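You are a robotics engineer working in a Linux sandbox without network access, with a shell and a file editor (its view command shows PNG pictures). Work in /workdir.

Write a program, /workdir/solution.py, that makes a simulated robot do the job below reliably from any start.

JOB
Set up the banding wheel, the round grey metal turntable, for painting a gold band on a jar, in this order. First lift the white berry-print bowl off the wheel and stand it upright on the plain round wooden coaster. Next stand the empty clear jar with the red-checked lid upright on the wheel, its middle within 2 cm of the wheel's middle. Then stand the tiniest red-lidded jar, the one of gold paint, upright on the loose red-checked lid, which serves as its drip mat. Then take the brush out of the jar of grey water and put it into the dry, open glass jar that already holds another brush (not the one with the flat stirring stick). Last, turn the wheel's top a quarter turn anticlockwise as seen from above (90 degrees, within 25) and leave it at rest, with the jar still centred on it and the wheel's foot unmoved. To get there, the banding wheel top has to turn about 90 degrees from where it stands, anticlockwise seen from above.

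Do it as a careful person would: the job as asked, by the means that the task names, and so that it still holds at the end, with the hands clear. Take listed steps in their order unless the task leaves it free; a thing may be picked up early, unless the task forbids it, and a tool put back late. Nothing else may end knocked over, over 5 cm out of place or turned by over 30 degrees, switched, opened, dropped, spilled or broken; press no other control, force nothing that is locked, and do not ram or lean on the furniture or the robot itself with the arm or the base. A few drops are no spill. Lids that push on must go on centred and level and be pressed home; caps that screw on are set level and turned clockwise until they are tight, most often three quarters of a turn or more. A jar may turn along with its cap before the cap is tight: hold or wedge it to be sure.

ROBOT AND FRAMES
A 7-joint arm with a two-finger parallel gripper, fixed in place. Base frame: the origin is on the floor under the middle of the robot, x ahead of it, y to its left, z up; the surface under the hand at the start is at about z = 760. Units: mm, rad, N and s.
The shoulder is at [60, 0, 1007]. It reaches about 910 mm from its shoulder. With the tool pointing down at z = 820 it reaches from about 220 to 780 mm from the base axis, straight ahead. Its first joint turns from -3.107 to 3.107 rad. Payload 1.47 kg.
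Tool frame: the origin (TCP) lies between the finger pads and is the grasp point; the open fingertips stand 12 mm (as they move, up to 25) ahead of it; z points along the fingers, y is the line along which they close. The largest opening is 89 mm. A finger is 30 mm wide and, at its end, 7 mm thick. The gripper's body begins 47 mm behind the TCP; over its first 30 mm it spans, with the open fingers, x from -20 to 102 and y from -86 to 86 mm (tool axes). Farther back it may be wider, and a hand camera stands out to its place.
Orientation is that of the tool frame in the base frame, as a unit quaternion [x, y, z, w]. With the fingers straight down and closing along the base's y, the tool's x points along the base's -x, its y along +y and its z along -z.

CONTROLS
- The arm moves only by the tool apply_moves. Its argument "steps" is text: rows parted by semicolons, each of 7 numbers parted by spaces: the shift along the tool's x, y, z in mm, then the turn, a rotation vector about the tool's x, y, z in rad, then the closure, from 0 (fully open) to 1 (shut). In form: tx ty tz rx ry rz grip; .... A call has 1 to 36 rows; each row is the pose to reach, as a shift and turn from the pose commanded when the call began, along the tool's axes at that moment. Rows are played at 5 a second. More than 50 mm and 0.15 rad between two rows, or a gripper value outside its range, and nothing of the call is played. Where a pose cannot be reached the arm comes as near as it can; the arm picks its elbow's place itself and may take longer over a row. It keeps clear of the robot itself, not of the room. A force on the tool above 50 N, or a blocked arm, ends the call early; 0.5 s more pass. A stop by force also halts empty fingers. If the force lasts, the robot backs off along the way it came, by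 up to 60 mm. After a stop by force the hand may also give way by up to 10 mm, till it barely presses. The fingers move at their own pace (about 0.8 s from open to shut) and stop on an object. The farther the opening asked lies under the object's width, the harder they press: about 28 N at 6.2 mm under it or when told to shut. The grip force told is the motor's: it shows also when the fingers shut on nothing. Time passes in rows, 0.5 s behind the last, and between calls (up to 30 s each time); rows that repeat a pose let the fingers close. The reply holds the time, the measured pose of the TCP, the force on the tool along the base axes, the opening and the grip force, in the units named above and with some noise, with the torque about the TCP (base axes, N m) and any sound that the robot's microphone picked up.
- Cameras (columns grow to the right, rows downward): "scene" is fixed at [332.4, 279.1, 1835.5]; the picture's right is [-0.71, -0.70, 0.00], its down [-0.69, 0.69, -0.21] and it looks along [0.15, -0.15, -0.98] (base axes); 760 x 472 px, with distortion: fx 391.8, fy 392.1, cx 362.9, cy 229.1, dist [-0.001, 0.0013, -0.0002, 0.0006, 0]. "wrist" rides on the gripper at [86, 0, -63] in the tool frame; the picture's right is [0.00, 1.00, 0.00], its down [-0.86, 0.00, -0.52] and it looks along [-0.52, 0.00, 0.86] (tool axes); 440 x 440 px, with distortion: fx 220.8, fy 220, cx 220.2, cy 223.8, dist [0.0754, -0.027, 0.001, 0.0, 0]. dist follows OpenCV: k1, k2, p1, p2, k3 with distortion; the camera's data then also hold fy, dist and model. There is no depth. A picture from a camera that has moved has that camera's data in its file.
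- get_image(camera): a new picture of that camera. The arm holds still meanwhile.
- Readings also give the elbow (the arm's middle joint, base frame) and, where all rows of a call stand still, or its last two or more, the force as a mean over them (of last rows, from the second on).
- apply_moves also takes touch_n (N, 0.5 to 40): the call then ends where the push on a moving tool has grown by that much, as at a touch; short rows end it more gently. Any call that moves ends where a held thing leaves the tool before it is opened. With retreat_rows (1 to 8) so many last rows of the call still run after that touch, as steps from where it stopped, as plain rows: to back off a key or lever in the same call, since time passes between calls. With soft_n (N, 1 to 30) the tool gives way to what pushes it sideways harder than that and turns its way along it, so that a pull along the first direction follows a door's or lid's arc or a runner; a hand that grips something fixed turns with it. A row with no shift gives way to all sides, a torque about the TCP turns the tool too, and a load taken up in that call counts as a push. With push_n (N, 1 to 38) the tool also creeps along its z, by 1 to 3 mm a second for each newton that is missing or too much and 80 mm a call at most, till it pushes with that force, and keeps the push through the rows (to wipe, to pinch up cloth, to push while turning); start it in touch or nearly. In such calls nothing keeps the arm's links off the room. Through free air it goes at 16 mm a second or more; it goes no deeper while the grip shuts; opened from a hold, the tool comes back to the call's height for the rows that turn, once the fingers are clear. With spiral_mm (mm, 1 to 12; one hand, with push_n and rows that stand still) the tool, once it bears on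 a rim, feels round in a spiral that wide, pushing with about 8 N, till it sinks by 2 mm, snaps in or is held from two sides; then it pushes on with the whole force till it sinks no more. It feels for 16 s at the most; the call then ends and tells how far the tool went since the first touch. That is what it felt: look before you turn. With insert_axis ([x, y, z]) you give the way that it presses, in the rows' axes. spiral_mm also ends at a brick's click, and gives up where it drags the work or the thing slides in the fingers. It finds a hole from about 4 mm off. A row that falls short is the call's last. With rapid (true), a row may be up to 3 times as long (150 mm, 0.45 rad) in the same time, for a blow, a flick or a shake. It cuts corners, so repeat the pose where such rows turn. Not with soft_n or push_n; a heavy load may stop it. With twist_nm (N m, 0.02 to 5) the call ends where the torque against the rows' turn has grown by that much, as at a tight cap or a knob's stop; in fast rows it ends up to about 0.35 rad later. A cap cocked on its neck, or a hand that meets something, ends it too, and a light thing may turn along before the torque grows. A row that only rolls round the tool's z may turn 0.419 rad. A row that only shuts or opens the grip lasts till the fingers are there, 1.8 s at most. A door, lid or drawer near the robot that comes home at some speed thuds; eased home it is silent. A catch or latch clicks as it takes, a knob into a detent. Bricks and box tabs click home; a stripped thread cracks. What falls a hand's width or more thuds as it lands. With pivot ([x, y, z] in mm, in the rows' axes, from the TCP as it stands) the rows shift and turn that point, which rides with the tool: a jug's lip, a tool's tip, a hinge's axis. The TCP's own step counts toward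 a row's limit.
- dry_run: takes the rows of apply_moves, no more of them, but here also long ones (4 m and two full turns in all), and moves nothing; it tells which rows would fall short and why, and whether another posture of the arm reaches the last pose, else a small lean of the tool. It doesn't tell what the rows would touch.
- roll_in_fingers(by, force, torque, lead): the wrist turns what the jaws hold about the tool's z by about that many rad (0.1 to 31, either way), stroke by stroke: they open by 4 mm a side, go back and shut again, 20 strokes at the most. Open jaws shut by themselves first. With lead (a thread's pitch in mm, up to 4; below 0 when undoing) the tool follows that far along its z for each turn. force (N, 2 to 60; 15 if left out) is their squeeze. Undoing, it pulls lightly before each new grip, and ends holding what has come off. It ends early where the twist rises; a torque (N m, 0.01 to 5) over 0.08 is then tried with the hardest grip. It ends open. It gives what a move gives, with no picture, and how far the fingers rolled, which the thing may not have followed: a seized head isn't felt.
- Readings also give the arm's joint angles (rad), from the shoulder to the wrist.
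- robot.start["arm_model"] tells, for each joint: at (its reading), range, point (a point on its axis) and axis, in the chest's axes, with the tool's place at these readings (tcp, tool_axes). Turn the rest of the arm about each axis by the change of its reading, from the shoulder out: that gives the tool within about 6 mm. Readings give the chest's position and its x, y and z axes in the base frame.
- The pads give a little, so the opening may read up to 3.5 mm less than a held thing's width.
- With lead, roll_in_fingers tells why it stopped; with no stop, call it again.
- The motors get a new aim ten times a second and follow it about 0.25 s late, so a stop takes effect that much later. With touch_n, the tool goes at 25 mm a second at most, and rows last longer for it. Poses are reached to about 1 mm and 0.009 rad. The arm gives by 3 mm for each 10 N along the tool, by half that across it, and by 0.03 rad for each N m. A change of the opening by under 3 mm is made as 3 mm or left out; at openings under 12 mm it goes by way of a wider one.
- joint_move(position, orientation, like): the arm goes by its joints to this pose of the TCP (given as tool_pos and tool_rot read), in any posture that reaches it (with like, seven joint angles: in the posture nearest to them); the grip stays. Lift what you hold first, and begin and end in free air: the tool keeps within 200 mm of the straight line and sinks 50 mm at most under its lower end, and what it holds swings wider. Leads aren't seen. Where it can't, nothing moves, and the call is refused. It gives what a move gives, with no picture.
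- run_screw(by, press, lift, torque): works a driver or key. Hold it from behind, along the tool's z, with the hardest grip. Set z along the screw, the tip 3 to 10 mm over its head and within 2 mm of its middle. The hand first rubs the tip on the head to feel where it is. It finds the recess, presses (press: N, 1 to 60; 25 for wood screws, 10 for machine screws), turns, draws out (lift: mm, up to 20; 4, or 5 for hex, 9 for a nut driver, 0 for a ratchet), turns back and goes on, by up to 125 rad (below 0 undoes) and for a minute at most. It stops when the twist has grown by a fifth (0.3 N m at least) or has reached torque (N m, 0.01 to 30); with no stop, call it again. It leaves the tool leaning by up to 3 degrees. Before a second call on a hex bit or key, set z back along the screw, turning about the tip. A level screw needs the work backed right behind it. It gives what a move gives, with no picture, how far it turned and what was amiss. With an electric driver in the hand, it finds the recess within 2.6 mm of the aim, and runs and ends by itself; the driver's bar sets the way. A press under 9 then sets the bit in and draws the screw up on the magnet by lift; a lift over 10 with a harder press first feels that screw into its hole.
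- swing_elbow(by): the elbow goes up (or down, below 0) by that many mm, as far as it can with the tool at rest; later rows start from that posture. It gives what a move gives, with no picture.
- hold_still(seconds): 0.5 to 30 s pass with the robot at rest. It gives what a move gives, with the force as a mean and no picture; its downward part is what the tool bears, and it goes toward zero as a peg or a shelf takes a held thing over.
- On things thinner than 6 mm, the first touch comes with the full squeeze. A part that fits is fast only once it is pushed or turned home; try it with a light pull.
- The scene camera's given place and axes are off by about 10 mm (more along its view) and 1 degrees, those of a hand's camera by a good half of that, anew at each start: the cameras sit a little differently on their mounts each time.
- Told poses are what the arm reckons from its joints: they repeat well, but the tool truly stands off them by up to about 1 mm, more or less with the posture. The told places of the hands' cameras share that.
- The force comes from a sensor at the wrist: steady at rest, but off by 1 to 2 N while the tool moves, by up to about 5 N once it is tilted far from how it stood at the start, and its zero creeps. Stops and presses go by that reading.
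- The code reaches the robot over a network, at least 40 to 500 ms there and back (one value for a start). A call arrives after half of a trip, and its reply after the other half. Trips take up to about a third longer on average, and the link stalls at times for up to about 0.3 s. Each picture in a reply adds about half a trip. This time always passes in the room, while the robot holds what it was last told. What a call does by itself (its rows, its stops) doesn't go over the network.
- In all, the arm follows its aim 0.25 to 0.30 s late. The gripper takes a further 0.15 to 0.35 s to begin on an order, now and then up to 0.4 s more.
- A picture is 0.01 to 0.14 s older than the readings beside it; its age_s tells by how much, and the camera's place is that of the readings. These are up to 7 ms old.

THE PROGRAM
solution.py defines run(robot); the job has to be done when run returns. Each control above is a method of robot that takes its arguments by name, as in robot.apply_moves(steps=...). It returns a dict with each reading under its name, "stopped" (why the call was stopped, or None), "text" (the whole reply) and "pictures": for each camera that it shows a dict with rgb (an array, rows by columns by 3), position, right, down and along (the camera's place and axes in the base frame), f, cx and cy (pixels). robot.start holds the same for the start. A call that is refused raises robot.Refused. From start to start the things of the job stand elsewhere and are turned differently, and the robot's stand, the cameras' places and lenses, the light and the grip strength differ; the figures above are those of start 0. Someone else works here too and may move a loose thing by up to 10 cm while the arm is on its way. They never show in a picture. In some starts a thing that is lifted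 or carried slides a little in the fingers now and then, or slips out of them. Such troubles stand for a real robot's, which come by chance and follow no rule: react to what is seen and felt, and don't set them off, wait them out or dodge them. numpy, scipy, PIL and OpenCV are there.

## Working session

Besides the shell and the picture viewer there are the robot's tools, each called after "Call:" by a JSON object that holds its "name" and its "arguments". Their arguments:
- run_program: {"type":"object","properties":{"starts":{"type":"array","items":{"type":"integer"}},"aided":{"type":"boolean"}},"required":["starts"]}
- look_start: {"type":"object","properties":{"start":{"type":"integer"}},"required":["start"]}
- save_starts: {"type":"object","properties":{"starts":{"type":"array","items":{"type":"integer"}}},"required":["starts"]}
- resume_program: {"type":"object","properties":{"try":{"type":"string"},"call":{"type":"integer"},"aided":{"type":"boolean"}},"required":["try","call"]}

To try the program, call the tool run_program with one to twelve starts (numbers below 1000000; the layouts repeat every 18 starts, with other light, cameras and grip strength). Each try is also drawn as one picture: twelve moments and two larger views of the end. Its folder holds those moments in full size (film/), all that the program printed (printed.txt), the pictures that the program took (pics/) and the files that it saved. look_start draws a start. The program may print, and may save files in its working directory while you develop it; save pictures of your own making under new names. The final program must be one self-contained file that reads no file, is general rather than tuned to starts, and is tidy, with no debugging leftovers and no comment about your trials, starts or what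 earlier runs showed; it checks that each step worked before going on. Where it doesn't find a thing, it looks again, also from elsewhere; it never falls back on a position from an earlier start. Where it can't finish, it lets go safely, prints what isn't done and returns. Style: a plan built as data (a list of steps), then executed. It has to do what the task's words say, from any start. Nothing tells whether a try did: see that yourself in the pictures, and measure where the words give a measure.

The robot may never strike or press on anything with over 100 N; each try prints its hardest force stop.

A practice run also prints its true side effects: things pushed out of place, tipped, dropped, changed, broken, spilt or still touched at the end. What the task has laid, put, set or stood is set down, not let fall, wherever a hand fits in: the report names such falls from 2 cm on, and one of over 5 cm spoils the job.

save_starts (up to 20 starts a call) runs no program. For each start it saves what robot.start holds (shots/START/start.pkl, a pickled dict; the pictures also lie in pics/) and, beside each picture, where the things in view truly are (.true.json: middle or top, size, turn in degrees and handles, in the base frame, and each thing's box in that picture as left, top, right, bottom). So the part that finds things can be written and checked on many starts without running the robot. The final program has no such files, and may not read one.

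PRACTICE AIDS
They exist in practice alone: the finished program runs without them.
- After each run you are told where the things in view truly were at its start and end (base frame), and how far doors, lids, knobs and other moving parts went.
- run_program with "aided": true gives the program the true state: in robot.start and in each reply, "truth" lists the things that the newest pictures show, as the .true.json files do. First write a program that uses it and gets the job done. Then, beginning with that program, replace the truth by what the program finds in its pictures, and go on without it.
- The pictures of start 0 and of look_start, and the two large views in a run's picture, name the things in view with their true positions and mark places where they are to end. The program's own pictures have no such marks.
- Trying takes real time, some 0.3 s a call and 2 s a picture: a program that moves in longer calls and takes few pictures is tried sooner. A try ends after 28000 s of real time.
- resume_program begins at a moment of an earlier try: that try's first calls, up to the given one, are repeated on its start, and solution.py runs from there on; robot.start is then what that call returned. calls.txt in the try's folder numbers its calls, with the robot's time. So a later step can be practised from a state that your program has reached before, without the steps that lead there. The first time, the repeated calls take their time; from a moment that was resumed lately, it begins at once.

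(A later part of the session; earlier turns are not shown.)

```bash
cd /workdir && ls && wc -l src/*.py dev/harness.py && cat build.sh && cat src/p0_head.py src/p1_view.py src/p2_round.py
```

```text
build.sh
dev
pics
runs
shots
solution.py
src
start0
tab.py
   43 src/p0_head.py
  145 src/p1_view.py
  133 src/p2_round.py
  103 src/p3_brush.py
  139 src/p4_hand.py
  125 src/p5_bench.py
  302 src/p6_steps.py
   39 src/p7_plan.py
   45 dev/harness.py
 1074 total
#!/bin/bash
cd /workdir
if [ "$1" = final ]; then cat src/p*.py | grep -v '#DEV' > solution.py; else cat src/p*.py dev/harness.py > solution.py; fi
python3 -c "import ast;ast.parse(open('/workdir/solution.py').read())"; wc -l solution.py
import itertools
from dataclasses import dataclass
from typing import Callable

import cv2
import numpy as np
from scipy.optimize import least_squares
from scipy.spatial.transform import Rotation

UP = np.array([0.0, 0.0, 1.0])
TABLE = 760.0
rad = np.radians


def heading(azimuth):
    return np.array([np.cos(azimuth), np.sin(azimuth), 0.0])


def unit(v):
    return v / np.linalg.norm(v, axis=-1, keepdims=True)


def at_height(point, z):
    return np.array([point[0], point[1], z], float)


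def apart(a, b):
    """Distance as seen from above."""
    return float(np.hypot(a[0] - b[0], a[1] - b[1]))


def wrap(angle, period=2 * np.pi):
    return (angle + period / 2) % period - period / 2


def turn(rotvec):
    return Rotation.from_rotvec(rotvec).as_matrix()


def rotvec_of(matrix):
    return Rotation.from_matrix(matrix).as_rotvec()


class View:
    """A picture from the hand camera, with its geometry."""

    def __init__(self, picture, mount, tint):
        self.rgb = np.asarray(picture["rgb"])[..., :3].astype(np.float32)
        self.lens = np.array([[picture["f"], 0, picture["cx"]],
                              [0, picture.get("fy", picture["f"]), picture["cy"]], [0, 0, 1.0]])
        self.distortion = np.array(picture.get("dist", [0] * 5), float)
        u, _, vt = np.linalg.svd(np.c_[picture["right"], picture["down"], picture["along"]])
        self.told_axes, self.told_place = u @ vt, np.array(picture["position"], float)
        self.free = self._free_of_hand()
        self.remount(mount)
        self.balance(tint)

    def remount(self, mount):
        """Applies the camera's offset on its mount: a shift and a turn in its own axes."""
        self.place = self.told_place + self.told_axes @ mount[:3]
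        self.axes = self.told_axes @ turn(mount[3:])

    def balance(self, tint):
        """Splits the picture into brightness and two colour ratios, taken relative to the tablecloth."""
        log = np.log(cv2.GaussianBlur(self.rgb, (0, 0), 0.6) + 8)
        self.light = log.mean(2)
        self.red = log[..., 0] - log[..., 1] - np.float32(tint[0])
        self.blue = log[..., 2] - log[..., 1] - np.float32(tint[1])
        lit = np.clip((self.rgb.max(2) - 40) / 40, 0, 1)
        self.tone = np.dstack([0.3 * self.light, lit * self.red, lit * self.blue])
        self.wood = lit * np.clip(np.min([self.red - 0.04, -self.blue - 0.09, 0.4 - self.red, self.blue + 0.6], 0)
                                  / 0.07, 0, 1)
        self.lines = cv2.morphologyEx(self.light, cv2.MORPH_BLACKHAT, np.ones((5, 5)))
        self.checks = lit * np.clip(np.minimum(self.red + self.blue, self.red + 4 * self.blue + 0.4), 0, 0.45)

    def _free_of_hand(self):
        """1 where the picture shows the room: the dark fingers reach in from its lower edge."""
        rows = self.rgb.shape[0]
        dark = (cv2.GaussianBlur(self.rgb, (0, 0), 1).max(2) < 80).astype(np.uint8)
        dark[:int(0.55 * rows)] = 0
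        dark[int(0.93 * rows):] = 1
        _, labels = cv2.connectedComponents(dark)
        hand = (labels == labels[-1, 0]).astype(np.uint8)
        hand = cv2.morphologyEx(hand, cv2.MORPH_CLOSE, np.ones((9, 9), np.uint8))
        free = 1 - cv2.dilate(hand, np.ones((7, 7), np.uint8))
        free[:2] = free[:, :2] = free[:, -2:] = 0
        return free.astype(np.float32)

    def project(self, points):
        local = (np.asarray(points, float) - self.place) @ self.axes
        depth = np.maximum(local[..., 2], 1.0)
        x, y = np.clip(local[..., 0] / depth, -1.6, 1.6), np.clip(local[..., 1] / depth, -1.6, 1.6)
        k1, k2, p1, p2, k3 = self.distortion
        r2 = x * x + y * y
        near = np.minimum(r2, 2.2)
        gain = 1 + near * (k1 + near * (k2 + near * k3))
        u = x * gain + 2 * p1 * x * y + p2 * (r2 + 2 * x * x)
        v = y * gain + p1 * (r2 + 2 * y * y) + 2 * p2 * x * y
        return np.stack([self.lens[0, 0] * u + self.lens[0, 2], self.lens[1, 1] * v + self.lens[1, 2]], -1)

    def local_rays(self, pixels):
        flat = cv2.undistortPoints(np.array(pixels, float).reshape(-1, 1, 2), self.lens, self.distortion)
        return unit(np.c_[flat.reshape(-1, 2), np.ones(len(flat))])

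    def rays(self, pixels):
        return self.local_rays(pixels) @ self.axes.T

    def on_plane(self, pixels, z):
        rays = self.rays(pixels)
        return self.place + rays * ((z - self.place[2]) / np.minimum(rays[:, 2], -1e-3))[:, None]

    def sample(self, image, points):
        """The image's values at a 2-D array of points in the room; 0 outside the picture."""
        pixels = self.project(points).astype(np.float32)
        return cv2.remap(image, pixels[..., 0], pixels[..., 1], cv2.INTER_LINEAR)

    def sees(self, points):
        return self.sample(self.free, points) > 0.99


def grid(centre, half, step):
    """Points of a level square around centre; columns run along x and rows along y."""
    ticks = np.arange(-half, half + step / 2, step)
    x, y = np.meshgrid(ticks, ticks)
    return np.asarray(centre, float) + np.stack([x, y, 0 * x], -1)


def table_matches(views):
    """Pairs of rays to the same speck, found by tracking between the views laid flat on the table."""
    step = 2.0
    plane = grid([550, 100, TABLE + 8], 560, step)
    flat = []
    for view in views:
        grey = view.sample(cv2.cvtColor(view.rgb, cv2.COLOR_RGB2GRAY), plane)
        detail = cv2.GaussianBlur(grey, (0, 0), 0.8) - cv2.GaussianBlur(grey, (0, 0), 6)
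        seen = cv2.erode(view.sees(plane).astype(np.uint8), np.ones((21, 21), np.uint8))
        flat.append((np.clip(128 + 3 * detail, 0, 255).astype(np.uint8), seen))
    matches = []
    for i, j in itertools.combinations(range(len(views)), 2):
        (first, seen_i), (second, seen_j) = flat[i], flat[j]
        specks = cv2.goodFeaturesToTrack(first, 250, 0.01, 7, mask=seen_i & seen_j, blockSize=7)
        if specks is None:
            continue
        there, ok, _ = cv2.calcOpticalFlowPyrLK(first, second, specks, None, winSize=(15, 15), maxLevel=2)
        specks, there = specks[:, 0], there[:, 0]
        alike = [cv2.matchTemplate(cv2.getRectSubPix(first, (15, 15), tuple(a)),
                                   cv2.getRectSubPix(second, (15, 15), tuple(b)), cv2.TM_CCOEFF_NORMED)[0, 0]
                 for a, b in zip(specks.tolist(), np.clip(there, 0, len(plane) - 1).tolist())]
        good = (ok[:, 0] > 0) & (np.array(alike) > 0.85) & (np.linalg.norm(there - specks, axis=1) < 12)
        if good.sum() >= 5:
            rays = [views[k].local_rays(views[k].project(plane[0, 0] + np.c_[xy[good] * step, np.zeros(good.sum())]))
                    for k, xy in ((i, specks), (j, there))]
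            matches.append((i, j, *rays))
    return matches


def calibrate(views):
    """Finds the camera's offset on its mount: the one for which matching rays meet."""
    matches = table_matches(views)

    def misses(mount):
        for view in views:
            view.remount(mount)
        out = [mount[:3] / 10, mount[3:] / 0.02]
        for i, j, rays_i, rays_j in matches:
            a, b = rays_i @ views[i].axes.T, rays_j @ views[j].axes.T
            base = unit(views[j].place - views[i].place)
            spread = np.hypot(np.linalg.norm(np.cross(a, base), axis=1), np.linalg.norm(np.cross(b, base), axis=1))
            out.append(np.cross(a, b) @ base / spread * views[i].lens[0, 0])
        return np.concatenate(out)

    mount = np.zeros(6)
    for scale in (2.0, 0.3):
        mount = least_squares(misses, mount, loss="cauchy", f_scale=scale, x_scale=[1] * 3 + [0.002] * 3).x
    misses(mount)
    return mount


def cloth_tint(views):
    """The commonest colour of the bright pixels, which carries the cast of light and camera."""
    colours = np.concatenate([np.dstack([view.red, view.blue])[(view.free > 0) & (view.rgb.min(2) > 90)][::7]
                              for view in views])
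    tint = np.median(colours, 0)
    for _ in range(4):
        tint = np.median(colours[np.linalg.norm(colours - tint, axis=1) < 0.12], 0)
    return tint


@dataclass(frozen=True)
class Kind:
    """A round thing: its top's radius, its height, how much side shows, what marks its edge, what it may stand on."""
    radius: float
    height: float
    side: float
    edge: str
    floors: tuple = (TABLE,)


@dataclass
class Round:
    """A round thing as seen: the middle of its top, its radius, and the share of its outline that was found."""
    top: np.ndarray
    radius: float
    share: float = 1.0


LOW_OR_WHEEL = (TABLE + 7, TABLE + 70)
KINDS = {
    "bowl": Kind(72.2, 60, 0, "step", LOW_OR_WHEEL),
    "wheel": Kind(90, 70, 15, "step"),
    "coaster": Kind(47.5, 14, 14, "step"),
    "loose lid": Kind(38, 10, 9, "checks"),
    "empty jar": Kind(32.2, 75, 9, "checks", LOW_OR_WHEEL),
    "paint jar": Kind(21.8, 45, 9, "checks", LOW_OR_WHEEL),
    "water jar": Kind(32.6, 126, 0, "line"),
    "brush jar": Kind(33.7, 90, 0, "line"),
}
ANY_LIDDED_JAR = Kind(36, 90, 9, "checks")


def edge_strength(view, kind, strip):
    """How clearly each point of the radial strips lies on an edge of that kind; 1 is just clear enough."""
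    def smooth(image, width):
        return cv2.GaussianBlur(image, (0, 0), width, sigmaY=0.5)

    if kind.edge == "checks":
        return -np.gradient(smooth(view.sample(view.checks, strip), 1.5), axis=1) / 0.012
    if kind.edge == "line":
        light = view.sample(view.light, strip)
        return (smooth(light, 6) - smooth(light, 1)) / 0.03
    return np.linalg.norm(np.gradient(smooth(view.sample(view.tone, strip), 1.5), axis=1), axis=2) / 0.004


def outline(view, kind, top, radius, reach):
    """Rays to the edge points near the expected outline, and how far each lies under the top."""
    angles = np.linspace(0, 2 * np.pi, 72, endpoint=False)
    outward = np.c_[np.cos(angles), np.sin(angles), 0 * angles]
    under = np.where(outward @ (view.place - top) > radius, kind.side, 0.0)
    pixel = np.linalg.norm(view.place - top) / view.lens[0, 0]
    offsets = np.arange(-reach - 3 * pixel, reach + 3 * pixel, pixel / 3)
    strip = top - under[:, None, None] * UP + outward[:, None] * (radius + offsets)[:, None]
    strength = edge_strength(view, kind, strip)
    peak = (strength >= np.roll(strength, 1, 1)) & (strength >= np.roll(strength, -1, 1)) & (abs(offsets) < reach)
    strength = strength * peak * view.sees(strip)
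    best = np.argmax(strength * np.exp(-0.5 * (offsets / reach) ** 2), axis=1)
    clear = strength[np.arange(len(angles)), best] > 1
    return unit(strip[np.arange(len(angles)), best][clear] - view.place), under[clear], pixel


def fit_round(views, kind, top, radius=None, slack=8.0):
    """Fits a level circle to the edges near a guess. One view gives its place, several also height and radius."""
    guess = np.r_[top, radius or kind.radius]
    free = [0, 1] if len(views) == 1 else [0, 1, 2, 3]
    state = guess.copy()

    def misses(values):
        state[free] = values
        out = []
        for view, (rays, under, pixel) in zip(views, edges):
            hits = view.place + rays * ((state[2] - under - view.place[2]) / rays[:, 2])[:, None]
            out.append((np.linalg.norm(hits[:, :2] - state[:2], axis=1) - state[3]) / pixel)
        return out

    for reach in (slack, slack / 2 + 1, 3.0):
        edges = [outline(view, kind, state[:3], state[3], reach) for view in views]
        found = least_squares(lambda values: np.concatenate(misses(values) + [(state - guess) / 15]),
                              state[free], loss="cauchy", f_scale=max(0.5, reach / 6))
        shares = sorted(np.sum(abs(miss) < 0.9) / 72 for miss in misses(found.x))
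    return Round(state[:3].copy(), state[3], np.mean(shares[-2:]))


def ring_candidates(views, kind, centre, half, count=3):
    """The places at centre's height around which the pictures' edges run most like a ring of that kind."""
    step = 2.0
    plane = grid(centre, half, step)
    offset = grid([0, 0, 0], step * np.ceil(kind.radius / step + 4), step)
    angle = np.arctan2(offset[..., 1], offset[..., 0])
    ring = np.exp(-0.5 * ((np.linalg.norm(offset, axis=2) - kind.radius) / 2.5) ** 2)
    ring /= ring.sum()
    sums = np.zeros(plane.shape, np.float32)
    for view in views:
        seen = cv2.erode(view.sees(plane).astype(np.float32), np.ones((3, 3)))
        image = {"step": view.tone, "checks": view.checks, "line": 0.15 * view.lines}[kind.edge]
        image = np.atleast_3d(view.sample(image, plane))
        dy, dx = np.gradient(image, axis=(0, 1))
        xx, yy, xy = (cv2.blur(part.sum(2), (3, 3)) for part in (dx * dx, dy * dy, dx * dy))
        weight = seen / (xx + yy + 0.015 ** 2)
        sums += np.dstack([(xx - yy) * weight, 2 * xy * weight, seen])
    along_x, along_diagonal, seen = (
        cv2.filter2D(sums[..., k], -1, (ring * factor).astype(np.float32), borderType=cv2.BORDER_CONSTANT)
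        for k, factor in enumerate((np.cos(2 * angle), np.sin(2 * angle), 1)))
    votes = (along_x + along_diagonal) / (seen + 0.5)
    places = []
    for _ in range(count):
        row, column = np.unravel_index(np.argmax(votes), votes.shape)
        if votes[row, column] < 0.1:
            break
        places.append(plane[row, column])
        cv2.circle(votes, (int(column), int(row)), int(15 / step), 0, -1)
    return places


def find_rounds(views, kind, around, half):
    """What the views show of that kind's size and height within a square, the clearest first."""
    found = []
    for floor in kind.floors:
        for place in ring_candidates(views, kind, at_height(around, floor + kind.height), half):
            seen = fit_round(views, kind, place)
            if (seen.share > 0.3 and abs(seen.radius / kind.radius - 1) < 0.04
                    and abs(seen.top[2] - kind.height - floor) < 13):
                found.append(seen)
    return sorted(found, key=lambda seen: -seen.share)


def lidded_jars(views, around, half):
    """All the taller red-lidded jars within a square."""
    places = ring_candidates(views, ANY_LIDDED_JAR, at_height(around, TABLE + ANY_LIDDED_JAR.height), half, count=8)
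    jars = [fit_round(views, ANY_LIDDED_JAR, place, slack=12) for place in places]
    return [jar for jar in jars if jar.share > 0.45]
```

```bash
cd /workdir && cat src/p3_brush.py src/p4_hand.py
```

```text
@dataclass
class Handle:
    """A brush standing in a jar: where its axis passes the rim's level, and its direction upward."""
    point: np.ndarray
    axis: np.ndarray

    def at(self, z):
        return self.point + self.axis * (z - self.point[2]) / self.axis[2]

    def distance(self, points):
        return np.linalg.norm(np.cross(points - self.point, self.axis), axis=-1)

    def stands_in(self, jar):
        return (self.axis[2] > 0.7 and apart(self.point, jar.top) < jar.radius + 3
                and apart(self.at(TABLE + 5), jar.top) < jar.radius + 12)


def midline(view, handle):
    """Rays through the middle of the wood near the handle, wherever both its edges show."""
    spine = handle.point + np.arange(-12, 100, 4)[:, None] * handle.axis
    offsets = np.arange(-24, 24.1, 0.5)
    strip = spine[:, None] + unit(np.cross(handle.axis, spine - view.place))[:, None] * offsets[:, None]
    middles = []
    for points, wood, seen in zip(strip, view.sample(view.wood, strip) > 0.5, view.sees(strip)):
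        bounds = np.flatnonzero(np.diff(np.r_[False, wood | ~seen, False])).reshape(-1, 2)
        runs = [(a, b) for a, b in bounds if a > 0 and b < len(offsets) and 10 < b - a < 50 and seen[a:b].all()]
        if runs:
            a, b = min(runs, key=lambda run: abs(run[0] + run[1] - len(offsets)))
            middles.append(points[a:b].mean(0))
    return unit(np.reshape(middles, (-1, 3)) - view.place)


def fit_handle(views, handle):
    """The line that runs down the middle of the wood in every view; None unless at least two views agree."""
    def line(values):
        return Handle(at_height(values, handle.point[2]), unit(np.r_[values[2:] / 100, 1]))

    def misses(values):
        tried = line(values)
        return [unit(np.cross(rays, tried.axis)) @ (view.place - tried.point) for view, rays in zip(views, middles)]

    values = guess = np.r_[handle.point[:2], 100 * handle.axis[:2] / handle.axis[2]]
    for scale in (2.0, 0.7):
        middles = [midline(view, line(values)) for view in views]
        values = least_squares(lambda v: np.concatenate(misses(v) + [(v - guess) / 20]), values,
                               loss="cauchy", f_scale=scale).x
    agreeing = sorted(np.sum(abs(miss) < 1.2) for miss in misses(values))
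    out = line(values); out.n = agreeing #DEV
    return out if agreeing[-2] >= 12 else None


def handles_in(views, jar):
    """The wooden handles that rise out of a jar: straight runs of points that look like wood from every side."""
    step = 3.0
    layers = np.arange(-15, 115, step)
    space = (grid(jar.top, 105, step) + layers[:, None, None, None] * UP).reshape(len(layers), -1, 3)
    wood, seen_by = np.ones(space.shape[:2], np.float32), 0
    for view in views:
        seen = view.sees(space)
        wood = np.where(seen, np.minimum(wood, view.sample(view.wood, space)), wood)
        seen_by = seen_by + seen
    points = space[(wood > 0.5) & (seen_by >= 3)]
    chance = np.random.default_rng(0)
    handles = []
    for _ in range(4):
        pairs = points[chance.integers(len(points), size=(800, 2))] if len(points) else []
        guesses = [Handle(Handle(a, b - a).at(jar.top[2]), unit(b - a)) for a, b in pairs if b[2] - a[2] > 25]
        guesses = [guess for guess in guesses if guess.stands_in(jar)]
        guess = max(guesses, key=lambda tried: np.sum(tried.distance(points) < 5), default=None)
        if guess is None or len(np.unique(points[guess.distance(points) < 5, 2])) * step < 60:
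            break
        points = points[guess.distance(points) > 10]
        handle = fit_handle(views, guess)
        if handle and handle.stands_in(jar) and all(other.distance(handle.point + 60 * handle.axis) > 8
                                                    for other in handles):
            handles.append(handle)
    return handles


def paint_marks(views, wheel):
    """The dabs of paint on the wheel's top, unrolled: one row for each radius, one column for each degree."""
    angles = rad(np.arange(360))
    ring = wheel.top + np.arange(40, wheel.radius - 6)[:, None, None] * np.c_[np.cos(angles), np.sin(angles), 0 * angles]
    marks = []
    for view in views:
        yellow = view.sample(-view.blue, ring)
        yellow -= np.median(yellow)
        thin = cv2.morphologyEx(yellow, cv2.MORPH_TOPHAT, np.ones((9, 1)))
        marks.append(np.clip(np.minimum(yellow, thin) - 0.06, 0, 0.15) * view.sees(ring))
    return cv2.GaussianBlur(np.mean(marks, 0), (0, 0), 1)


def turn_between(before, after):
    """How far the marks have gone anticlockwise; None if the two patterns don't clearly match."""
    before, after = (marks - marks.mean(1, keepdims=True) for marks in (before, after))
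    match = np.array([np.sum(np.roll(before, shift, 1) * after) for shift in range(360)])
    match /= np.linalg.norm(before) * np.linalg.norm(after) + 1e-9
    best = int(np.argmax(match))
    rival = np.roll(match, -best)[30:-30].max()
    turn_between.last = (match[best], rival) #DEV
    return wrap(rad(best)) if match[best] > 0.3 and rival < 0.8 * match[best] else None


SHOULDER = np.array([60.0, 0.0, 1007.0])
CAMERA_ON_TOOL = np.array([86.0, 0.0, -63.0])
FULL_OPENING = 89.0
FREE_AIR = TABLE + 240


class Trouble(Exception):
    """Something did not go as expected; a fresh try may mend it."""


@dataclass
class Pose:
    place: np.ndarray
    axes: np.ndarray

    def shifted(self, by):
        return Pose(self.place + by, self.axes)

    def level(self, z):
        return Pose(at_height(self.place, z), self.axes)

    def carry(self, points):
        """Takes points from the tool's frame into the room's."""
        return self.place + points @ self.axes.T

    def path_to(self, goal, step):
        shift, spin = goal.place - self.place, rotvec_of(self.axes.T @ goal.axes)
        count = int(np.ceil(max(np.linalg.norm(shift) / step, np.linalg.norm(spin) / 0.12, 1)))
        return [Pose(self.place + shift * k / count, self.axes @ turn(spin * k / count)) for k in range(1, count + 1)]


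def bearing(point):
    return np.arctan2(point[1] - SHOULDER[1], point[0] - SHOULDER[0])


def tool_axes(azimuth, tilt, lean=0.0):
    """Fingers tilted from straight down toward azimuth, camera on the upper side, leaning sideways by lean."""
    return Rotation.from_euler("ZXY", [azimuth, lean, -tilt]).as_matrix() @ np.diag([1.0, -1.0, -1.0])


def hand_points(opening):
    """Points on the fingers, their links and the camera, in the tool's frame."""
    fingers = [(x, side * (opening / 2 + thick), z) for x in (-15, 0, 15) for side in (-1, 1)
               for z, thick in ((16, 7), (-10, 14), (-30, 20))]
    links = [(x, y, -47) for x in (-20, 20) for y in np.linspace(-1, 1, 7) * (opening / 2 + 42)]
    camera = [(x, y, -47) for x in (60, 102) for y in (-45, 0, 45)]
    return np.array(fingers + links + camera, float)


def clearance(poses, points, obstacles):
    """The least distance of the tool's points, over all the poses, from the obstacles taken as upright cylinders."""
    points = np.concatenate([pose.carry(points) for pose in poses])
    least = np.inf
    for obstacle in obstacles:
        gaps = np.c_[np.linalg.norm(points[:, :2] - obstacle.top[:2], axis=1) - obstacle.radius,
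                     points[:, 2] - obstacle.top[2]]
        least = min(least, np.min(np.linalg.norm(np.maximum(gaps, 0), axis=1) + np.minimum(gaps.max(1), 0)))
    return least


class Hand:
    """Moves the tool between poses in the room, and watches over what it holds."""

    def __init__(self, robot):
        self.robot = robot
        self.reading = robot.start
        self.opening = FULL_OPENING
        self.held_width = None

    @property
    def pose(self):
        return Pose(np.array(self.reading["tool_pos"], float), Rotation.from_quat(self.reading["tool_rot"]).as_matrix())

    def _rows(self, poses):
        here, grip = self.pose, np.clip(1 - self.opening / FULL_OPENING, 0, 1)
        rows = [np.r_[here.axes.T @ (pose.place - here.place), rotvec_of(here.axes.T @ pose.axes), grip]
                for pose in poses]
        return "; ".join(" ".join(f"{value:.4f}" for value in row) for row in rows)

    def play(self, poses, **feel):
        """Plays the poses as rows; True if a touch that was asked for ended them."""
        for first in range(0, len(poses), 36):
            self.reading = self.robot.apply_moves(steps=self._rows(poses[first:first + 36]), **feel)
            stopped = self.reading["stopped"] or ""
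            if self.held_width and ("left the tool" in stopped or self.reading["width"] < 0.4 * self.held_width):
                self.held_width = None
                raise Trouble("it slipped out of the fingers")
            if stopped and "touch_n" in feel:
                return True
            if stopped:
                raise Trouble(stopped)
        return False

    def move(self, *goals, step=30, **feel):
        """Goes through the goals in straight lines; True if a touch that was asked for ended the move."""
        poses = [pose for start, goal in zip((self.pose, *goals), goals) for pose in start.path_to(goal, step)]
        if self.play(poses + poses[-1:], **feel):
            return True
        if np.linalg.norm(self.pose.place - goals[-1].place) > 8:
            raise Trouble("the arm fell short")
        return False

    def feel_to(self, goal, force=3.0):
        return self.move(goal, step=5, touch_n=force)

    def reaches(self, poses):
        return "every row is in reach" in self.robot.dry_run(steps=self._rows(poses))["text"]

    def set_opening(self, opening):
        self.opening, self.held_width = opening, None
        self.play([self.pose] * 4)

    def grip(self, narrowest, widest):
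        """Shuts the fingers, and makes sure that they hold a thing of the right width."""
        opening = self.opening
        self.set_opening(0)
        width = self.reading["width"]
        if not narrowest < width < widest:
            self.set_opening(opening)
            raise Trouble(f"the fingers closed on {width} mm")
        self.held_width = width

    def rise(self):
        if self.pose.place[2] < FREE_AIR - 5:
            self.move(self.pose.level(FREE_AIR))

    def fly(self, goal):
        """Takes the open hand through free air to the goal, arriving with the elbow up."""
        self.rise()
        if self.opening < FULL_OPENING:
            self.set_opening(FULL_OPENING)
        wrist = goal.place - 247 * goal.axes[:, 2]
        self.reading = self.robot.joint_move(
            position=goal.place.tolist(), orientation=Rotation.from_matrix(goal.axes).as_quat().tolist(),
            like=[float(bearing(wrist)), 0.1, 0.0, 2.0, 0.0, 0.6, 0.0])
        if self.reading["stopped"]:
            raise Trouble(self.reading["stopped"])
```

```bash
cd /workdir && cat src/p5_bench.py src/p7_plan.py dev/harness.py
```

```text
TABLE_MIDDLE, TABLE_HALF = np.array([550.0, 50.0, TABLE]), 640


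def survey_poses(lap):
    """Far and near views across the table, twisted against each other; each lap takes them from other places."""
    poses = []
    for k, azimuth in enumerate(np.arange(-0.4 - 0.45 * lap, 1.2 + 0.2 * lap, 0.3)):
        reach, height, tilt = (560, 420, 43) if (k + lap) % 2 == 0 else (420, 390, 18)
        axes = tool_axes(azimuth + (0.45 if k % 4 in (0, 3) else -0.45), rad(tilt))
        camera = at_height(SHOULDER, TABLE + height) + reach * heading(azimuth)
        poses.append(Pose(camera - axes @ CAMERA_ON_TOOL, axes))
    return poses


def viewpoint(target, lean, more_tilt):
    """A pose in free air from which the camera sees the target just ahead of the fingers."""
    tilt = np.interp(apart(target, SHOULDER), [240, 800], rad([8, 48])) + more_tilt
    axes = tool_axes(bearing(target), tilt, lean)
    sight = axes @ unit(np.array([-0.35, 0.0, 0.94]))
    height = max(FREE_AIR + 110, target[2] + 235)
    return Pose(target + sight * (height - target[2]) / sight[2] - axes @ CAMERA_ON_TOOL, axes)


class Bench:
    """What is known of the things on the table, and the ways to look for them."""

    def __init__(self, robot):
        self.robot, self.hand = robot, Hand(robot)
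        self.mount, self.tint = np.zeros(6), np.zeros(2)
        self.surveys = 0
        self.setbacks = 0
        self.seen = {}
        self.others = []
        self.views = []
        self.first_marks = None

    def look(self):
        return View(self.robot.get_image(camera="wrist")["pictures"]["wrist"], self.mount, self.tint)

    def look_from(self, poses):
        self.views = []
        for pose in poses:
            try:
                self.hand.fly(pose)
            except self.robot.Refused:
                continue
            self.views.append(self.look())
        if len(self.views) < 2:
            raise Trouble("the camera can't be brought into place")
        return self.views

    def survey(self):
        """Looks over the whole table; the first survey also calibrates the camera."""
        views = self.look_from(survey_poses(self.surveys % 3))
        if self.surveys == 0:
            self.mount, self.tint = calibrate(views), cloth_tint(views)
            for view in views:
                view.balance(self.tint)
        self.surveys += 1
        for name, kind in KINDS.items():
            found = find_rounds(views, kind, TABLE_MIDDLE, TABLE_HALF)
            if found:
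                self.seen[name] = found[0]
        self.others = []
        self.note_others(TABLE_MIDDLE, TABLE_HALF)
        for jar in (self.seen[name] for name in ("water jar", "brush jar") if name in self.seen):
            self.others += [Round(handle.at(z), 15) for handle in handles_in(views, jar)
                            for z in TABLE + np.array([140, 180, 220])]

    def note_others(self, around, half):
        """Adds the lidded jars in the last views that are no part of the job to the things to keep clear of."""
        for jar in lidded_jars(self.views, around, half):
            if all(apart(jar.top, known.top) > 20 for known in self.seen.values()):
                self.others = [other for other in self.others if apart(other.top, jar.top) > 40] + [jar]

    def obstacles(self, *except_for):
        things = self.others + [seen for name, seen in self.seen.items() if name not in except_for]
        return [Round(thing.top, thing.radius + 3) for thing in things]

    def inspect(self, target, stances=((-28, 0), (28, 0))):
        """Views of a place from several sides; after a setback they are taken from somewhere else."""
        lean_by, tilt_by = ((0, 0), (6, 5), (-6, -5))[self.setbacks % 3]
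        return self.look_from([viewpoint(target, rad(lean + lean_by), rad(tilt + tilt_by)) for lean, tilt in stances])

    def find_near(self, name, place, least_share=0.55, **how):
        """Looks closely for the thing around a place, and follows it if it has been moved."""
        for _ in range(3):
            found = find_rounds(self.inspect(place, **how), KINDS[name], place, 170)
            if not found:
                return None
            if apart(found[0].top, place) < 40:
                if found[0].share < least_share:
                    return None
                self.seen[name] = found[0]
                return found[0]
            place = found[0].top
        return None

    def locate(self, name, **how):
        """The thing as it stands now: sought where it was last seen, then all over the table."""
        for lap in range(3):
            if lap or name not in self.seen:
                self.survey()
            found = name in self.seen and self.find_near(name, self.seen[name].top, **how)
            if found:
                return found
            self.setbacks += 1
        raise Trouble(f"the {name} is nowhere to be seen")

    def still_there(self, name):
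        """Takes one picture from where the hand is. True if the thing is in its place; else notes where it went."""
        known, kind, view = self.seen[name], KINDS[name], self.look()
        seen = fit_round([view], kind, known.top, known.radius)
        if seen.share < 0.3:
            elsewhere = [fit_round([view], kind, place, known.radius)
                         for place in ring_candidates([view], kind, known.top, 120)]
            seen = max(elsewhere, key=lambda other: other.share, default=None)
            if seen is None or seen.share < 0.45:
                return False
        if apart(seen.top, known.top) < 4:
            return True
        self.seen[name] = seen
        return False


@dataclass(frozen=True)
class Step:
    text: str
    do: Callable
    holds: Callable
    arguments: tuple


PLAN = [
    Step("stand the bowl on the coaster", stand_on, stands_on, ("bowl", "coaster")),
    Step("stand the empty jar on the middle of the wheel", stand_on, stands_on, ("empty jar", "wheel")),
    Step("stand the paint jar on the loose lid", stand_on, stands_on, ("paint jar", "loose lid")),
    Step("move the brush into the dry brush jar", move_brush, brush_moved, ("water jar", "brush jar")),
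    Step("turn the wheel a quarter turn anticlockwise", turn_wheel, wheel_turned, (rad(90),)),
]
TRIES = 5


def carry_out(bench, step):
    """Does a step and checks it, trying afresh after a setback; True once it holds."""
    for _ in range(TRIES):
        for action in (step.do, step.holds):
            try:
                if action(bench, *step.arguments):
                    return True
            except (Trouble, bench.robot.Refused) as trouble:
                print(f"{step.text}: {trouble}")
        bench.setbacks += 1
    return False


def run(robot):
    bench = Bench(robot)
    left = list(PLAN)
    while left and carry_out(bench, left[0]):
        print("done:", left.pop(0).text)
    bench.hand.rise()
    for step in left:
        print("not done:", step.text)


# ---- development harness ----
import pickle, sys, time
_run = run
_KEY=('finished berry bowl','plain coaster','empty jar','small paint jar','spare lid','25 mm flat brush','20 mm flat brush','brush jar','rinse water jar','banding wheel','glue jar','banding wheel top')
def _who():
    f=sys._getframe(2); names=[]
    while f:
        if f.f_code.co_name in ('survey','inspect','still_there','stand_on','stands_on','set_down','move_brush','lower_brush','release_brush','brush_moved','turn_wheel','wheel_turned','fly','grip','rise'): names.append(f.f_code.co_name+(':%d'%f.f_lineno if f.f_code.co_name in('stand_on','move_brush','lower_brush','turn_wheel') else ''))
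        f=f.f_back
    return '>'.join(names[::-1])
class _Spy:
    def __init__(s,r): s._r=r; s.start=r.start; s.Refused=r.Refused; s.n=0; s.c=0; s.log=open('log.txt','w'); s.T={}; s.last=r.start
    def __getattr__(s,name):
        def call(**kw):
            s.c+=1; who=_who()
            try: l=getattr(s._r,name)(**kw)
            except s.Refused as e:
                print(s.c,who,name,'REFUSED',str(e)[:200],file=s.log,flush=True); raise
            if name=='get_image':
                s.n+=1; d=dict(l['pictures'][kw['camera']]); d['truth']=l.get('truth'); d['who']=who; d['tool_pos']=s.last['tool_pos']; d['tool_rot']=s.last['tool_rot']
                pickle.dump(d,open(f"v{s.n:02d}_{who.split('>')[-1]}.pkl",'wb')); print(s.c,who,'pic',s.n,file=s.log)
            elif name=='dry_run': print(s.c,who,'dry',l['text'][:110].replace('\n',' '),file=s.log)
            else:
                s.last=l; print(s.c,who,f"t={l['t']}",l['tool_pos'],'w',l['width'],'F',l['wrist_force'],'q',[round(v,1) for v in l['joint angles']],(l['stopped'] or '')[:60],file=s.log)
            for t in l.get('truth') or []:
                if t['name'] in _KEY and 'centre' in t:
                    v=np.r_[t['centre'],t.get('tilt',0),t.get('now',0)]; o=s.T.get(t['name'])
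                    if o is None or np.linalg.norm(v-o)>2.5:
                        s.T[t['name']]=v; print('      T',t['name'],t['centre'],t.get('yaw'),t.get('tilt'),t.get('now',''),file=s.log)
            s.log.flush(); return l
        return call
def _trace(name,spy):
    f=globals()[name]
    def g(*a,**k):
        out=f(*a,**k); print('      ',name,*( [next((n for n,x in KINDS.items() if x is a[1]),'')] if name=='find_rounds' else []),out,file=spy.log); return out
    globals()[name]=g; return f
def run(robot):
    np.set_printoptions(precision=1,suppress=True,linewidth=200)
    Round.__repr__=lambda s:f'({s.top} r{s.radius:.1f} s{s.share:.2f})'
    Handle.__repr__=lambda s:f'({s.point} {100*s.axis} {getattr(s,"n","")})'.replace('np.int64','')
    spy=_Spy(robot); old={n:_trace(n,spy) for n in ('find_rounds','lidded_jars','handles_in','turn_between','calibrate')}
    try: _run(spy)
    finally: globals().update(old); spy.log.close()
```

```bash
cd /workdir && cat src/p6_steps.py
```

```text
@dataclass
class Grip:
    """A way to take hold: the pose, the opening to come with, the way out, and the widths that mean a good hold."""
    pose: Pose
    opening: float
    way_out: np.ndarray
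    widths: tuple

    def clear_of(self, pose):
        return pose.shifted(pose.axes @ self.pose.axes.T @ self.way_out)


def rim_grips(bowl):
    """Pinches of the bowl's sloping wall, those on the robot's side first."""
    slope = rad(15)
    for offset, side in itertools.product(rad([0, 35, -35, 70, -70, 110, -110]), (1, -1)):
        out = heading(bearing(bowl.top) + np.pi + offset)
        along = -out * np.sin(slope) - UP * np.cos(slope)
        across = side * (out * np.cos(slope) - UP * np.sin(slope))
        pose = Pose(bowl.top + (bowl.radius - 3) * out + 3 * along, np.c_[np.cross(across, along), across, along])
        yield Grip(pose, 40, -70 * along, (2.5, 12))


def jar_grips(jar):
    """Holds across the jar from above, a little under its lid, those that point away from the robot first."""
    tilt = np.interp(apart(jar.top, SHOULDER), [450, 700, 800], rad([5, 13, 28]))
    depth = np.interp(jar.radius, [22, 32], [12, 19])
    for offset in rad([0, -10, 10, -20, 20, -30, 30, -45, 45, -60, 60, -80, 80]):
        pose = Pose(jar.top - depth * UP, tool_axes(bearing(jar.top) + offset, tilt))
        yield Grip(pose, min(2 * jar.radius + 26, FULL_OPENING), 80 * UP, (2 * jar.radius - 7, 2 * jar.radius + 5))


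def routes(start, foot, radius, opening, target, obstacles):
    """Ways to carry a thing whose foot is at foot (tool frame) onto the target: the poses lifted, over and down."""
    ring = foot + np.array([radius * heading(angle) for angle in rad(np.arange(0, 360, 30))]) @ start.axes
    points = np.r_[hand_points(opening), ring]
    ways = []
    for swing in bearing(target.top) - bearing(start.carry(foot)) + rad([0, -30, 30, -60, 60, -90, 90]):
        axes = turn(swing * UP) @ start.axes
        down = Pose(target.top - axes @ foot, axes)
        height = max(start.place[2] + 25, down.place[2] + 55)
        while clearance(start.level(height).path_to(down.level(height), 20), points, obstacles) < 18:
            height += 5
        room = clearance([down], hand_points(opening), obstacles)
        ways.append((min(room, 12), [start.level(height), down.level(height), down]))
    return [way for room, way in sorted(ways, key=lambda entry: -entry[0]) if room > 0]


def set_down(hand, down, grip):
    """Lowers the held thing till it stands, lets go and draws back."""
    for _ in range(4):
        height = hand.pose.place[2]
        if not hand.feel_to(down.shifted(-8 * UP)):
            raise Trouble("nothing was under it")
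        if hand.pose.place[2] < down.place[2] + 5 or height - hand.pose.place[2] < 3:
            break
    if hand.pose.place[2] > down.place[2] + 25:
        raise Trouble("something is in its way")
    hand.set_opening(grip.opening)
    hand.move(grip.clear_of(hand.pose), step=20)


def stand_on(bench, name, onto):
    """Picks the thing up and stands it on the middle of the other."""
    hand = bench.hand
    covered = onto in bench.seen and name in bench.seen and apart(bench.seen[onto].top, bench.seen[name].top) < 80
    if not covered:
        bench.locate(onto)
    if onto == "wheel" and bench.first_marks is None:
        bench.first_marks = paint_marks(bench.views, bench.seen[onto])
    thing = bench.locate(name, least_share=0.35 if covered else 0.55)
    bench.note_others(thing.top, 170)
    base = thing.top - KINDS[name].height * UP
    obstacles = bench.obstacles(name) + [Round(base, 105)] * bool(base[2] > TABLE + 40)

    def room(grip):
        return min(clearance([grip.pose], hand_points(grip.opening), obstacles), 7)

    def ways(start, grip):
        foot = grip.pose.axes.T @ (base - grip.pose.place)
        return routes(start, foot, thing.radius, grip.opening, bench.seen[onto], obstacles)

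    grips = sorted(rim_grips(thing) if name == "bowl" else jar_grips(thing), key=lambda grip: -room(grip))
    hand.fly(viewpoint(thing.top, 0, 0))
    grip, way = next(((grip, way) for grip in grips if room(grip) > 0 for way in ways(grip.pose, grip)
                      if hand.reaches([grip.clear_of(grip.pose), grip.pose, *way])), (None, None))
    if grip is None:
        raise Trouble(f"there is no room or reach to take the {name} to the {onto}")

    hand.opening = grip.opening
    hand.move(grip.clear_of(grip.pose).level(hand.pose.place[2]), grip.clear_of(grip.pose))
    if not bench.still_there(name):
        raise Trouble(f"the {name} has been moved")
    if hand.feel_to(grip.pose, force=4):
        hand.move(grip.clear_of(hand.pose), step=20)
        raise Trouble(f"the hand met something on its way to the {name}")
    hand.grip(*grip.widths)
    try:
        hand.move(grip.pose.shifted(15 * UP), step=8)
        for _ in range(4):
            hand.move(way[0], step=20)
            hand.move(way[1])
            bench.seen[name] = Round(at_height(bench.seen[onto].top, thing.top[2]), thing.radius)
            if bench.still_there(onto):
                return set_down(hand, way[2], grip)
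            way = next((other for other in ways(hand.pose, grip) if hand.reaches(other)), way)
        raise Trouble(f"the {onto} is no longer there")
    except Trouble:
        if hand.held_width:
            height = way[0].place[2]
            hand.move(hand.pose.level(height), grip.pose.level(height))
            set_down(hand, grip.pose, grip)
        bench.seen[name] = Round(at_height(hand.pose.carry(grip.pose.axes.T @ (base - grip.pose.place)), thing.top[2]),
                                 thing.radius)
        raise


def stands_on(bench, name, onto):
    """Whether the thing stands upright on the middle of the other."""
    if name not in bench.seen or onto not in bench.seen:
        return False
    target, kind = bench.seen[onto], KINDS[name]
    thing = bench.find_near(name, target.top + kind.height * UP, least_share=0.35)
    if thing is None:
        return False
    if target.radius > thing.radius:
        target = fit_round(bench.views, KINDS[onto], target.top)
    foot = thing.top[2] - kind.height
    return target.share > 0.3 and apart(thing.top, target.top) < 10 and abs(foot - target.top[2]) < 6


BRUSH_HOLD = 181.0
BRUSH_STANCES = ((-30, 4), (0, 12), (30, 4), (0, -8))


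def brush_pose(tip, axis, azimuth):
    """The tool's pose when it holds the brush by the flat sides of its handle, with the tip at that place."""
    slant = rad(56)
    ahead = unit(heading(azimuth) - axis * (heading(azimuth) @ axis))
    x, z = ahead * np.cos(slant) + axis * np.sin(slant), ahead * np.sin(slant) - axis * np.cos(slant)
    return Pose(tip + BRUSH_HOLD * axis, np.c_[x, np.cross(z, x), z])


def jar_floor(name, jar):
    return jar.top[2] - KINDS[name].height + 5


def toward_robot_axis(azimuth, place, most):
    """The direction nearest to the line at azimuth that is within most of pointing away from the robot."""
    return bearing(place) + np.clip(wrap(azimuth - bearing(place), np.pi), -most, most)


def brush_lanes(jar, other):
    """Ways down past the other brush: the tool's azimuth, the side of the jar to use, and the point to enter at."""
    slope = np.arctan2(other.axis[1], other.axis[0])
    steepest = toward_robot_axis(slope, jar.top, rad(42))
    for azimuth in steepest + np.sign(bearing(jar.top) - steepest) * rad([0, 5, 10, 15, 22, 30]):
        sides = [side * heading(azimuth + np.pi / 2) for side in (1, -1)]
        sides.sort(key=lambda out: out @ (other.at(jar.top[2] - 40) - jar.top + 10 * heading(bearing(jar.top))))
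        yield azimuth, sides


def lower_brush(hand, jar, floor, azimuth, out, shift):
    """Slides the brush down along the jar's wall on the side out; True once its tip stands on the floor."""
    def upright(off_middle, above_floor):
        return brush_pose(at_height(jar.top + shift + off_middle * out, floor + above_floor), UP, azimuth)

    wall, rim = jar.radius - 7, jar.top[2] - floor
    if hand.feel_to(upright(8, rim - 10)):
        return False
    hand.move(upright(wall, rim - 10), step=5)
    if hand.feel_to(upright(wall, 52)):
        return False
    hand.move(upright(wall - 7, 52), upright(wall - 4.5, 52), step=4)
    if hand.feel_to(upright(wall - 4.5, 18)):
        return False
    axis = unit(UP + 0.09 * out)
    for depth in (rim - 12, rim + 10):
        if hand.feel_to(brush_pose(jar.top + shift + (wall - 2.5) * out - depth * axis, axis, azimuth)):
            return True
    return False


def release_brush(hand):
    hand.set_opening(18)
    hand.set_opening(40)
    hand.move(hand.pose.shifted(-60 * hand.pose.axes[:, 2]), step=10)


def move_brush(bench, source, target):
    """Lifts the brush out of one jar and stands it in the other, beside the brush that is there."""
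    hand = bench.hand
    jar = bench.locate(target, stances=BRUSH_STANCES)
    others = handles_in(bench.views, jar)
    water = bench.locate(source, stances=BRUSH_STANCES)
    brushes = handles_in(bench.views, water)
    if not others or not brushes:
        raise Trouble(f"no brush is to be seen in the {target if brushes else source}")
    brush, other = brushes[0], others[0]

    tip = brush.at(jar_floor(source, water) + 1)
    azimuth = toward_robot_axis(np.arctan2(brush.axis[1], brush.axis[0]) + np.pi / 2, water.top, rad(22))
    hold = brush_pose(tip, brush.axis, azimuth)
    before = hold.shifted(-70 * hold.axes[:, 2])
    loosened = hold.shifted(8 * brush.axis - 4 * unit(at_height(brush.axis, 0)))
    steady = (2 * azimuth + bearing(water.top)) / 3
    upright = brush_pose(at_height(water.top, tip[2] + 19), UP, steady)
    travel = max(water.top[2], jar.top[2]) + 20
    raised = brush_pose(at_height(water.top, travel), UP, steady)
    middle = (water.top + jar.top) / 2
    away = heading(bearing(middle))
    floor = jar_floor(target, jar)
    shift = -5 * unit(at_height(other.axis, 0))

    def passage(azimuth, out):
        between = brush_pose(at_height(middle - 48 * away, travel), unit(UP + 0.1 * away), (steady + azimuth) / 2)
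        over = brush_pose(jar.top + shift + 8 * out + 30 * UP, unit(UP - 0.2 * heading(azimuth)),
                          azimuth + 0.15 * (bearing(jar.top) - azimuth))
        inside = [brush_pose(at_height(jar.top + off * out, z), UP, azimuth)
                  for off, z in ((8, jar.top[2] - 10), (27, jar.top[2] - 10), (27, floor))]
        return [between, over, *inside]

    hand.fly(viewpoint(water.top, 0, 0))
    lane = next(((azimuth, sides) for azimuth, sides in brush_lanes(jar, other)
                 if hand.reaches([before, hold, upright, raised, *passage(azimuth, sides[0])])), None)
    if lane is None:
        raise Trouble("the brush's way is out of reach")
    azimuth, (out, far_side) = lane
    between, over = passage(azimuth, out)[:2]

    hand.opening = 45
    hand.move(before.level(hand.pose.place[2]), before)
    if not bench.still_there(source):
        raise Trouble(f"the {source} has been moved")
    if hand.feel_to(hold, force=4):
        hand.move(before, step=15)
        raise Trouble("the hand met something on its way to the brush")
    hand.set_opening(20)
    hand.grip(7, 17)
    try:
        hand.move(loosened, step=4)
        hand.move(upright, step=10)
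        hand.move(raised, step=20)
        hand.move(between, step=25)
        if not bench.still_there(target):
            raise Trouble(f"the {target} has been moved")
        hand.move(over, step=25)
        for side, along in ((out, 0), (out, 5), (out, -5), (far_side, 0)):
            if lower_brush(hand, jar, floor, azimuth, side, along * heading(azimuth)):
                return release_brush(hand)
            hand.move(hand.pose.level(jar.top[2] - 8 + BRUSH_HOLD), step=8)
        raise Trouble(f"the brush finds no way down into the {target}")
    except Trouble:
        if hand.held_width:
            if apart(hand.pose.place, water.top) > 2 * water.radius:
                hand.move(*[over] * (apart(hand.pose.place, jar.top) < 2 * jar.radius), between, raised, step=20)
            hand.feel_to(upright)
            hand.feel_to(hold.shifted(-6 * brush.axis))
            release_brush(hand)
        raise


def brush_moved(bench, source, target):
    """Whether two brushes stand in the target jar and none in the source."""
    jar = bench.locate(target, stances=BRUSH_STANCES)
    return len(handles_in(bench.views, jar)) >= 2 and not handles_in(bench.views, bench.seen[source])


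def wheel_angle(bench):
    """The wheel, and how far its top has turned since it was first seen bare."""
    wheel = bench.locate("wheel")
    angle = turn_between(bench.first_marks, paint_marks(bench.views, wheel))
    if angle is None:
        raise Trouble("the wheel's paint marks can't be made out")
    return wheel, angle


def turn_wheel(bench, angle):
    """Walks the wheel's top round with the shut fingertips resting on it near its rim."""
    hand = bench.hand
    wheel, done = wheel_angle(bench)
    stroke = np.clip(wrap(angle - done), -rad(100), rad(100))
    arc = bearing(wheel.top) + np.linspace(-stroke / 2, stroke / 2, int(abs(stroke) / rad(5)) + 2)

    def fingertips_at(azimuth, z):
        axes = tool_axes(azimuth, rad(25))
        return Pose(at_height(wheel.top - (wheel.radius - 18) * heading(azimuth), z) - 25 * axes[:, 2], axes)

    hand.fly(fingertips_at(arc[0], FREE_AIR))
    hand.set_opening(0)
    hand.move(fingertips_at(arc[0], wheel.top[2] + 30))
    if not hand.move(fingertips_at(arc[0], wheel.top[2] - 12), step=3, touch_n=3):
        raise Trouble("the fingers missed the wheel")
    z = hand.pose.carry(np.array([0, 0, 25.0]))[2] - 1
    hand.play([fingertips_at(azimuth, z) for azimuth in [arc[0]] * 2 + list(arc) + [arc[-1]] * 2], push_n=4)
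    hand.move(hand.pose.shifted(15 * UP), step=3)


def wheel_turned(bench, angle):
    return abs(wrap(wheel_angle(bench)[1] - angle)) < rad(12)
```

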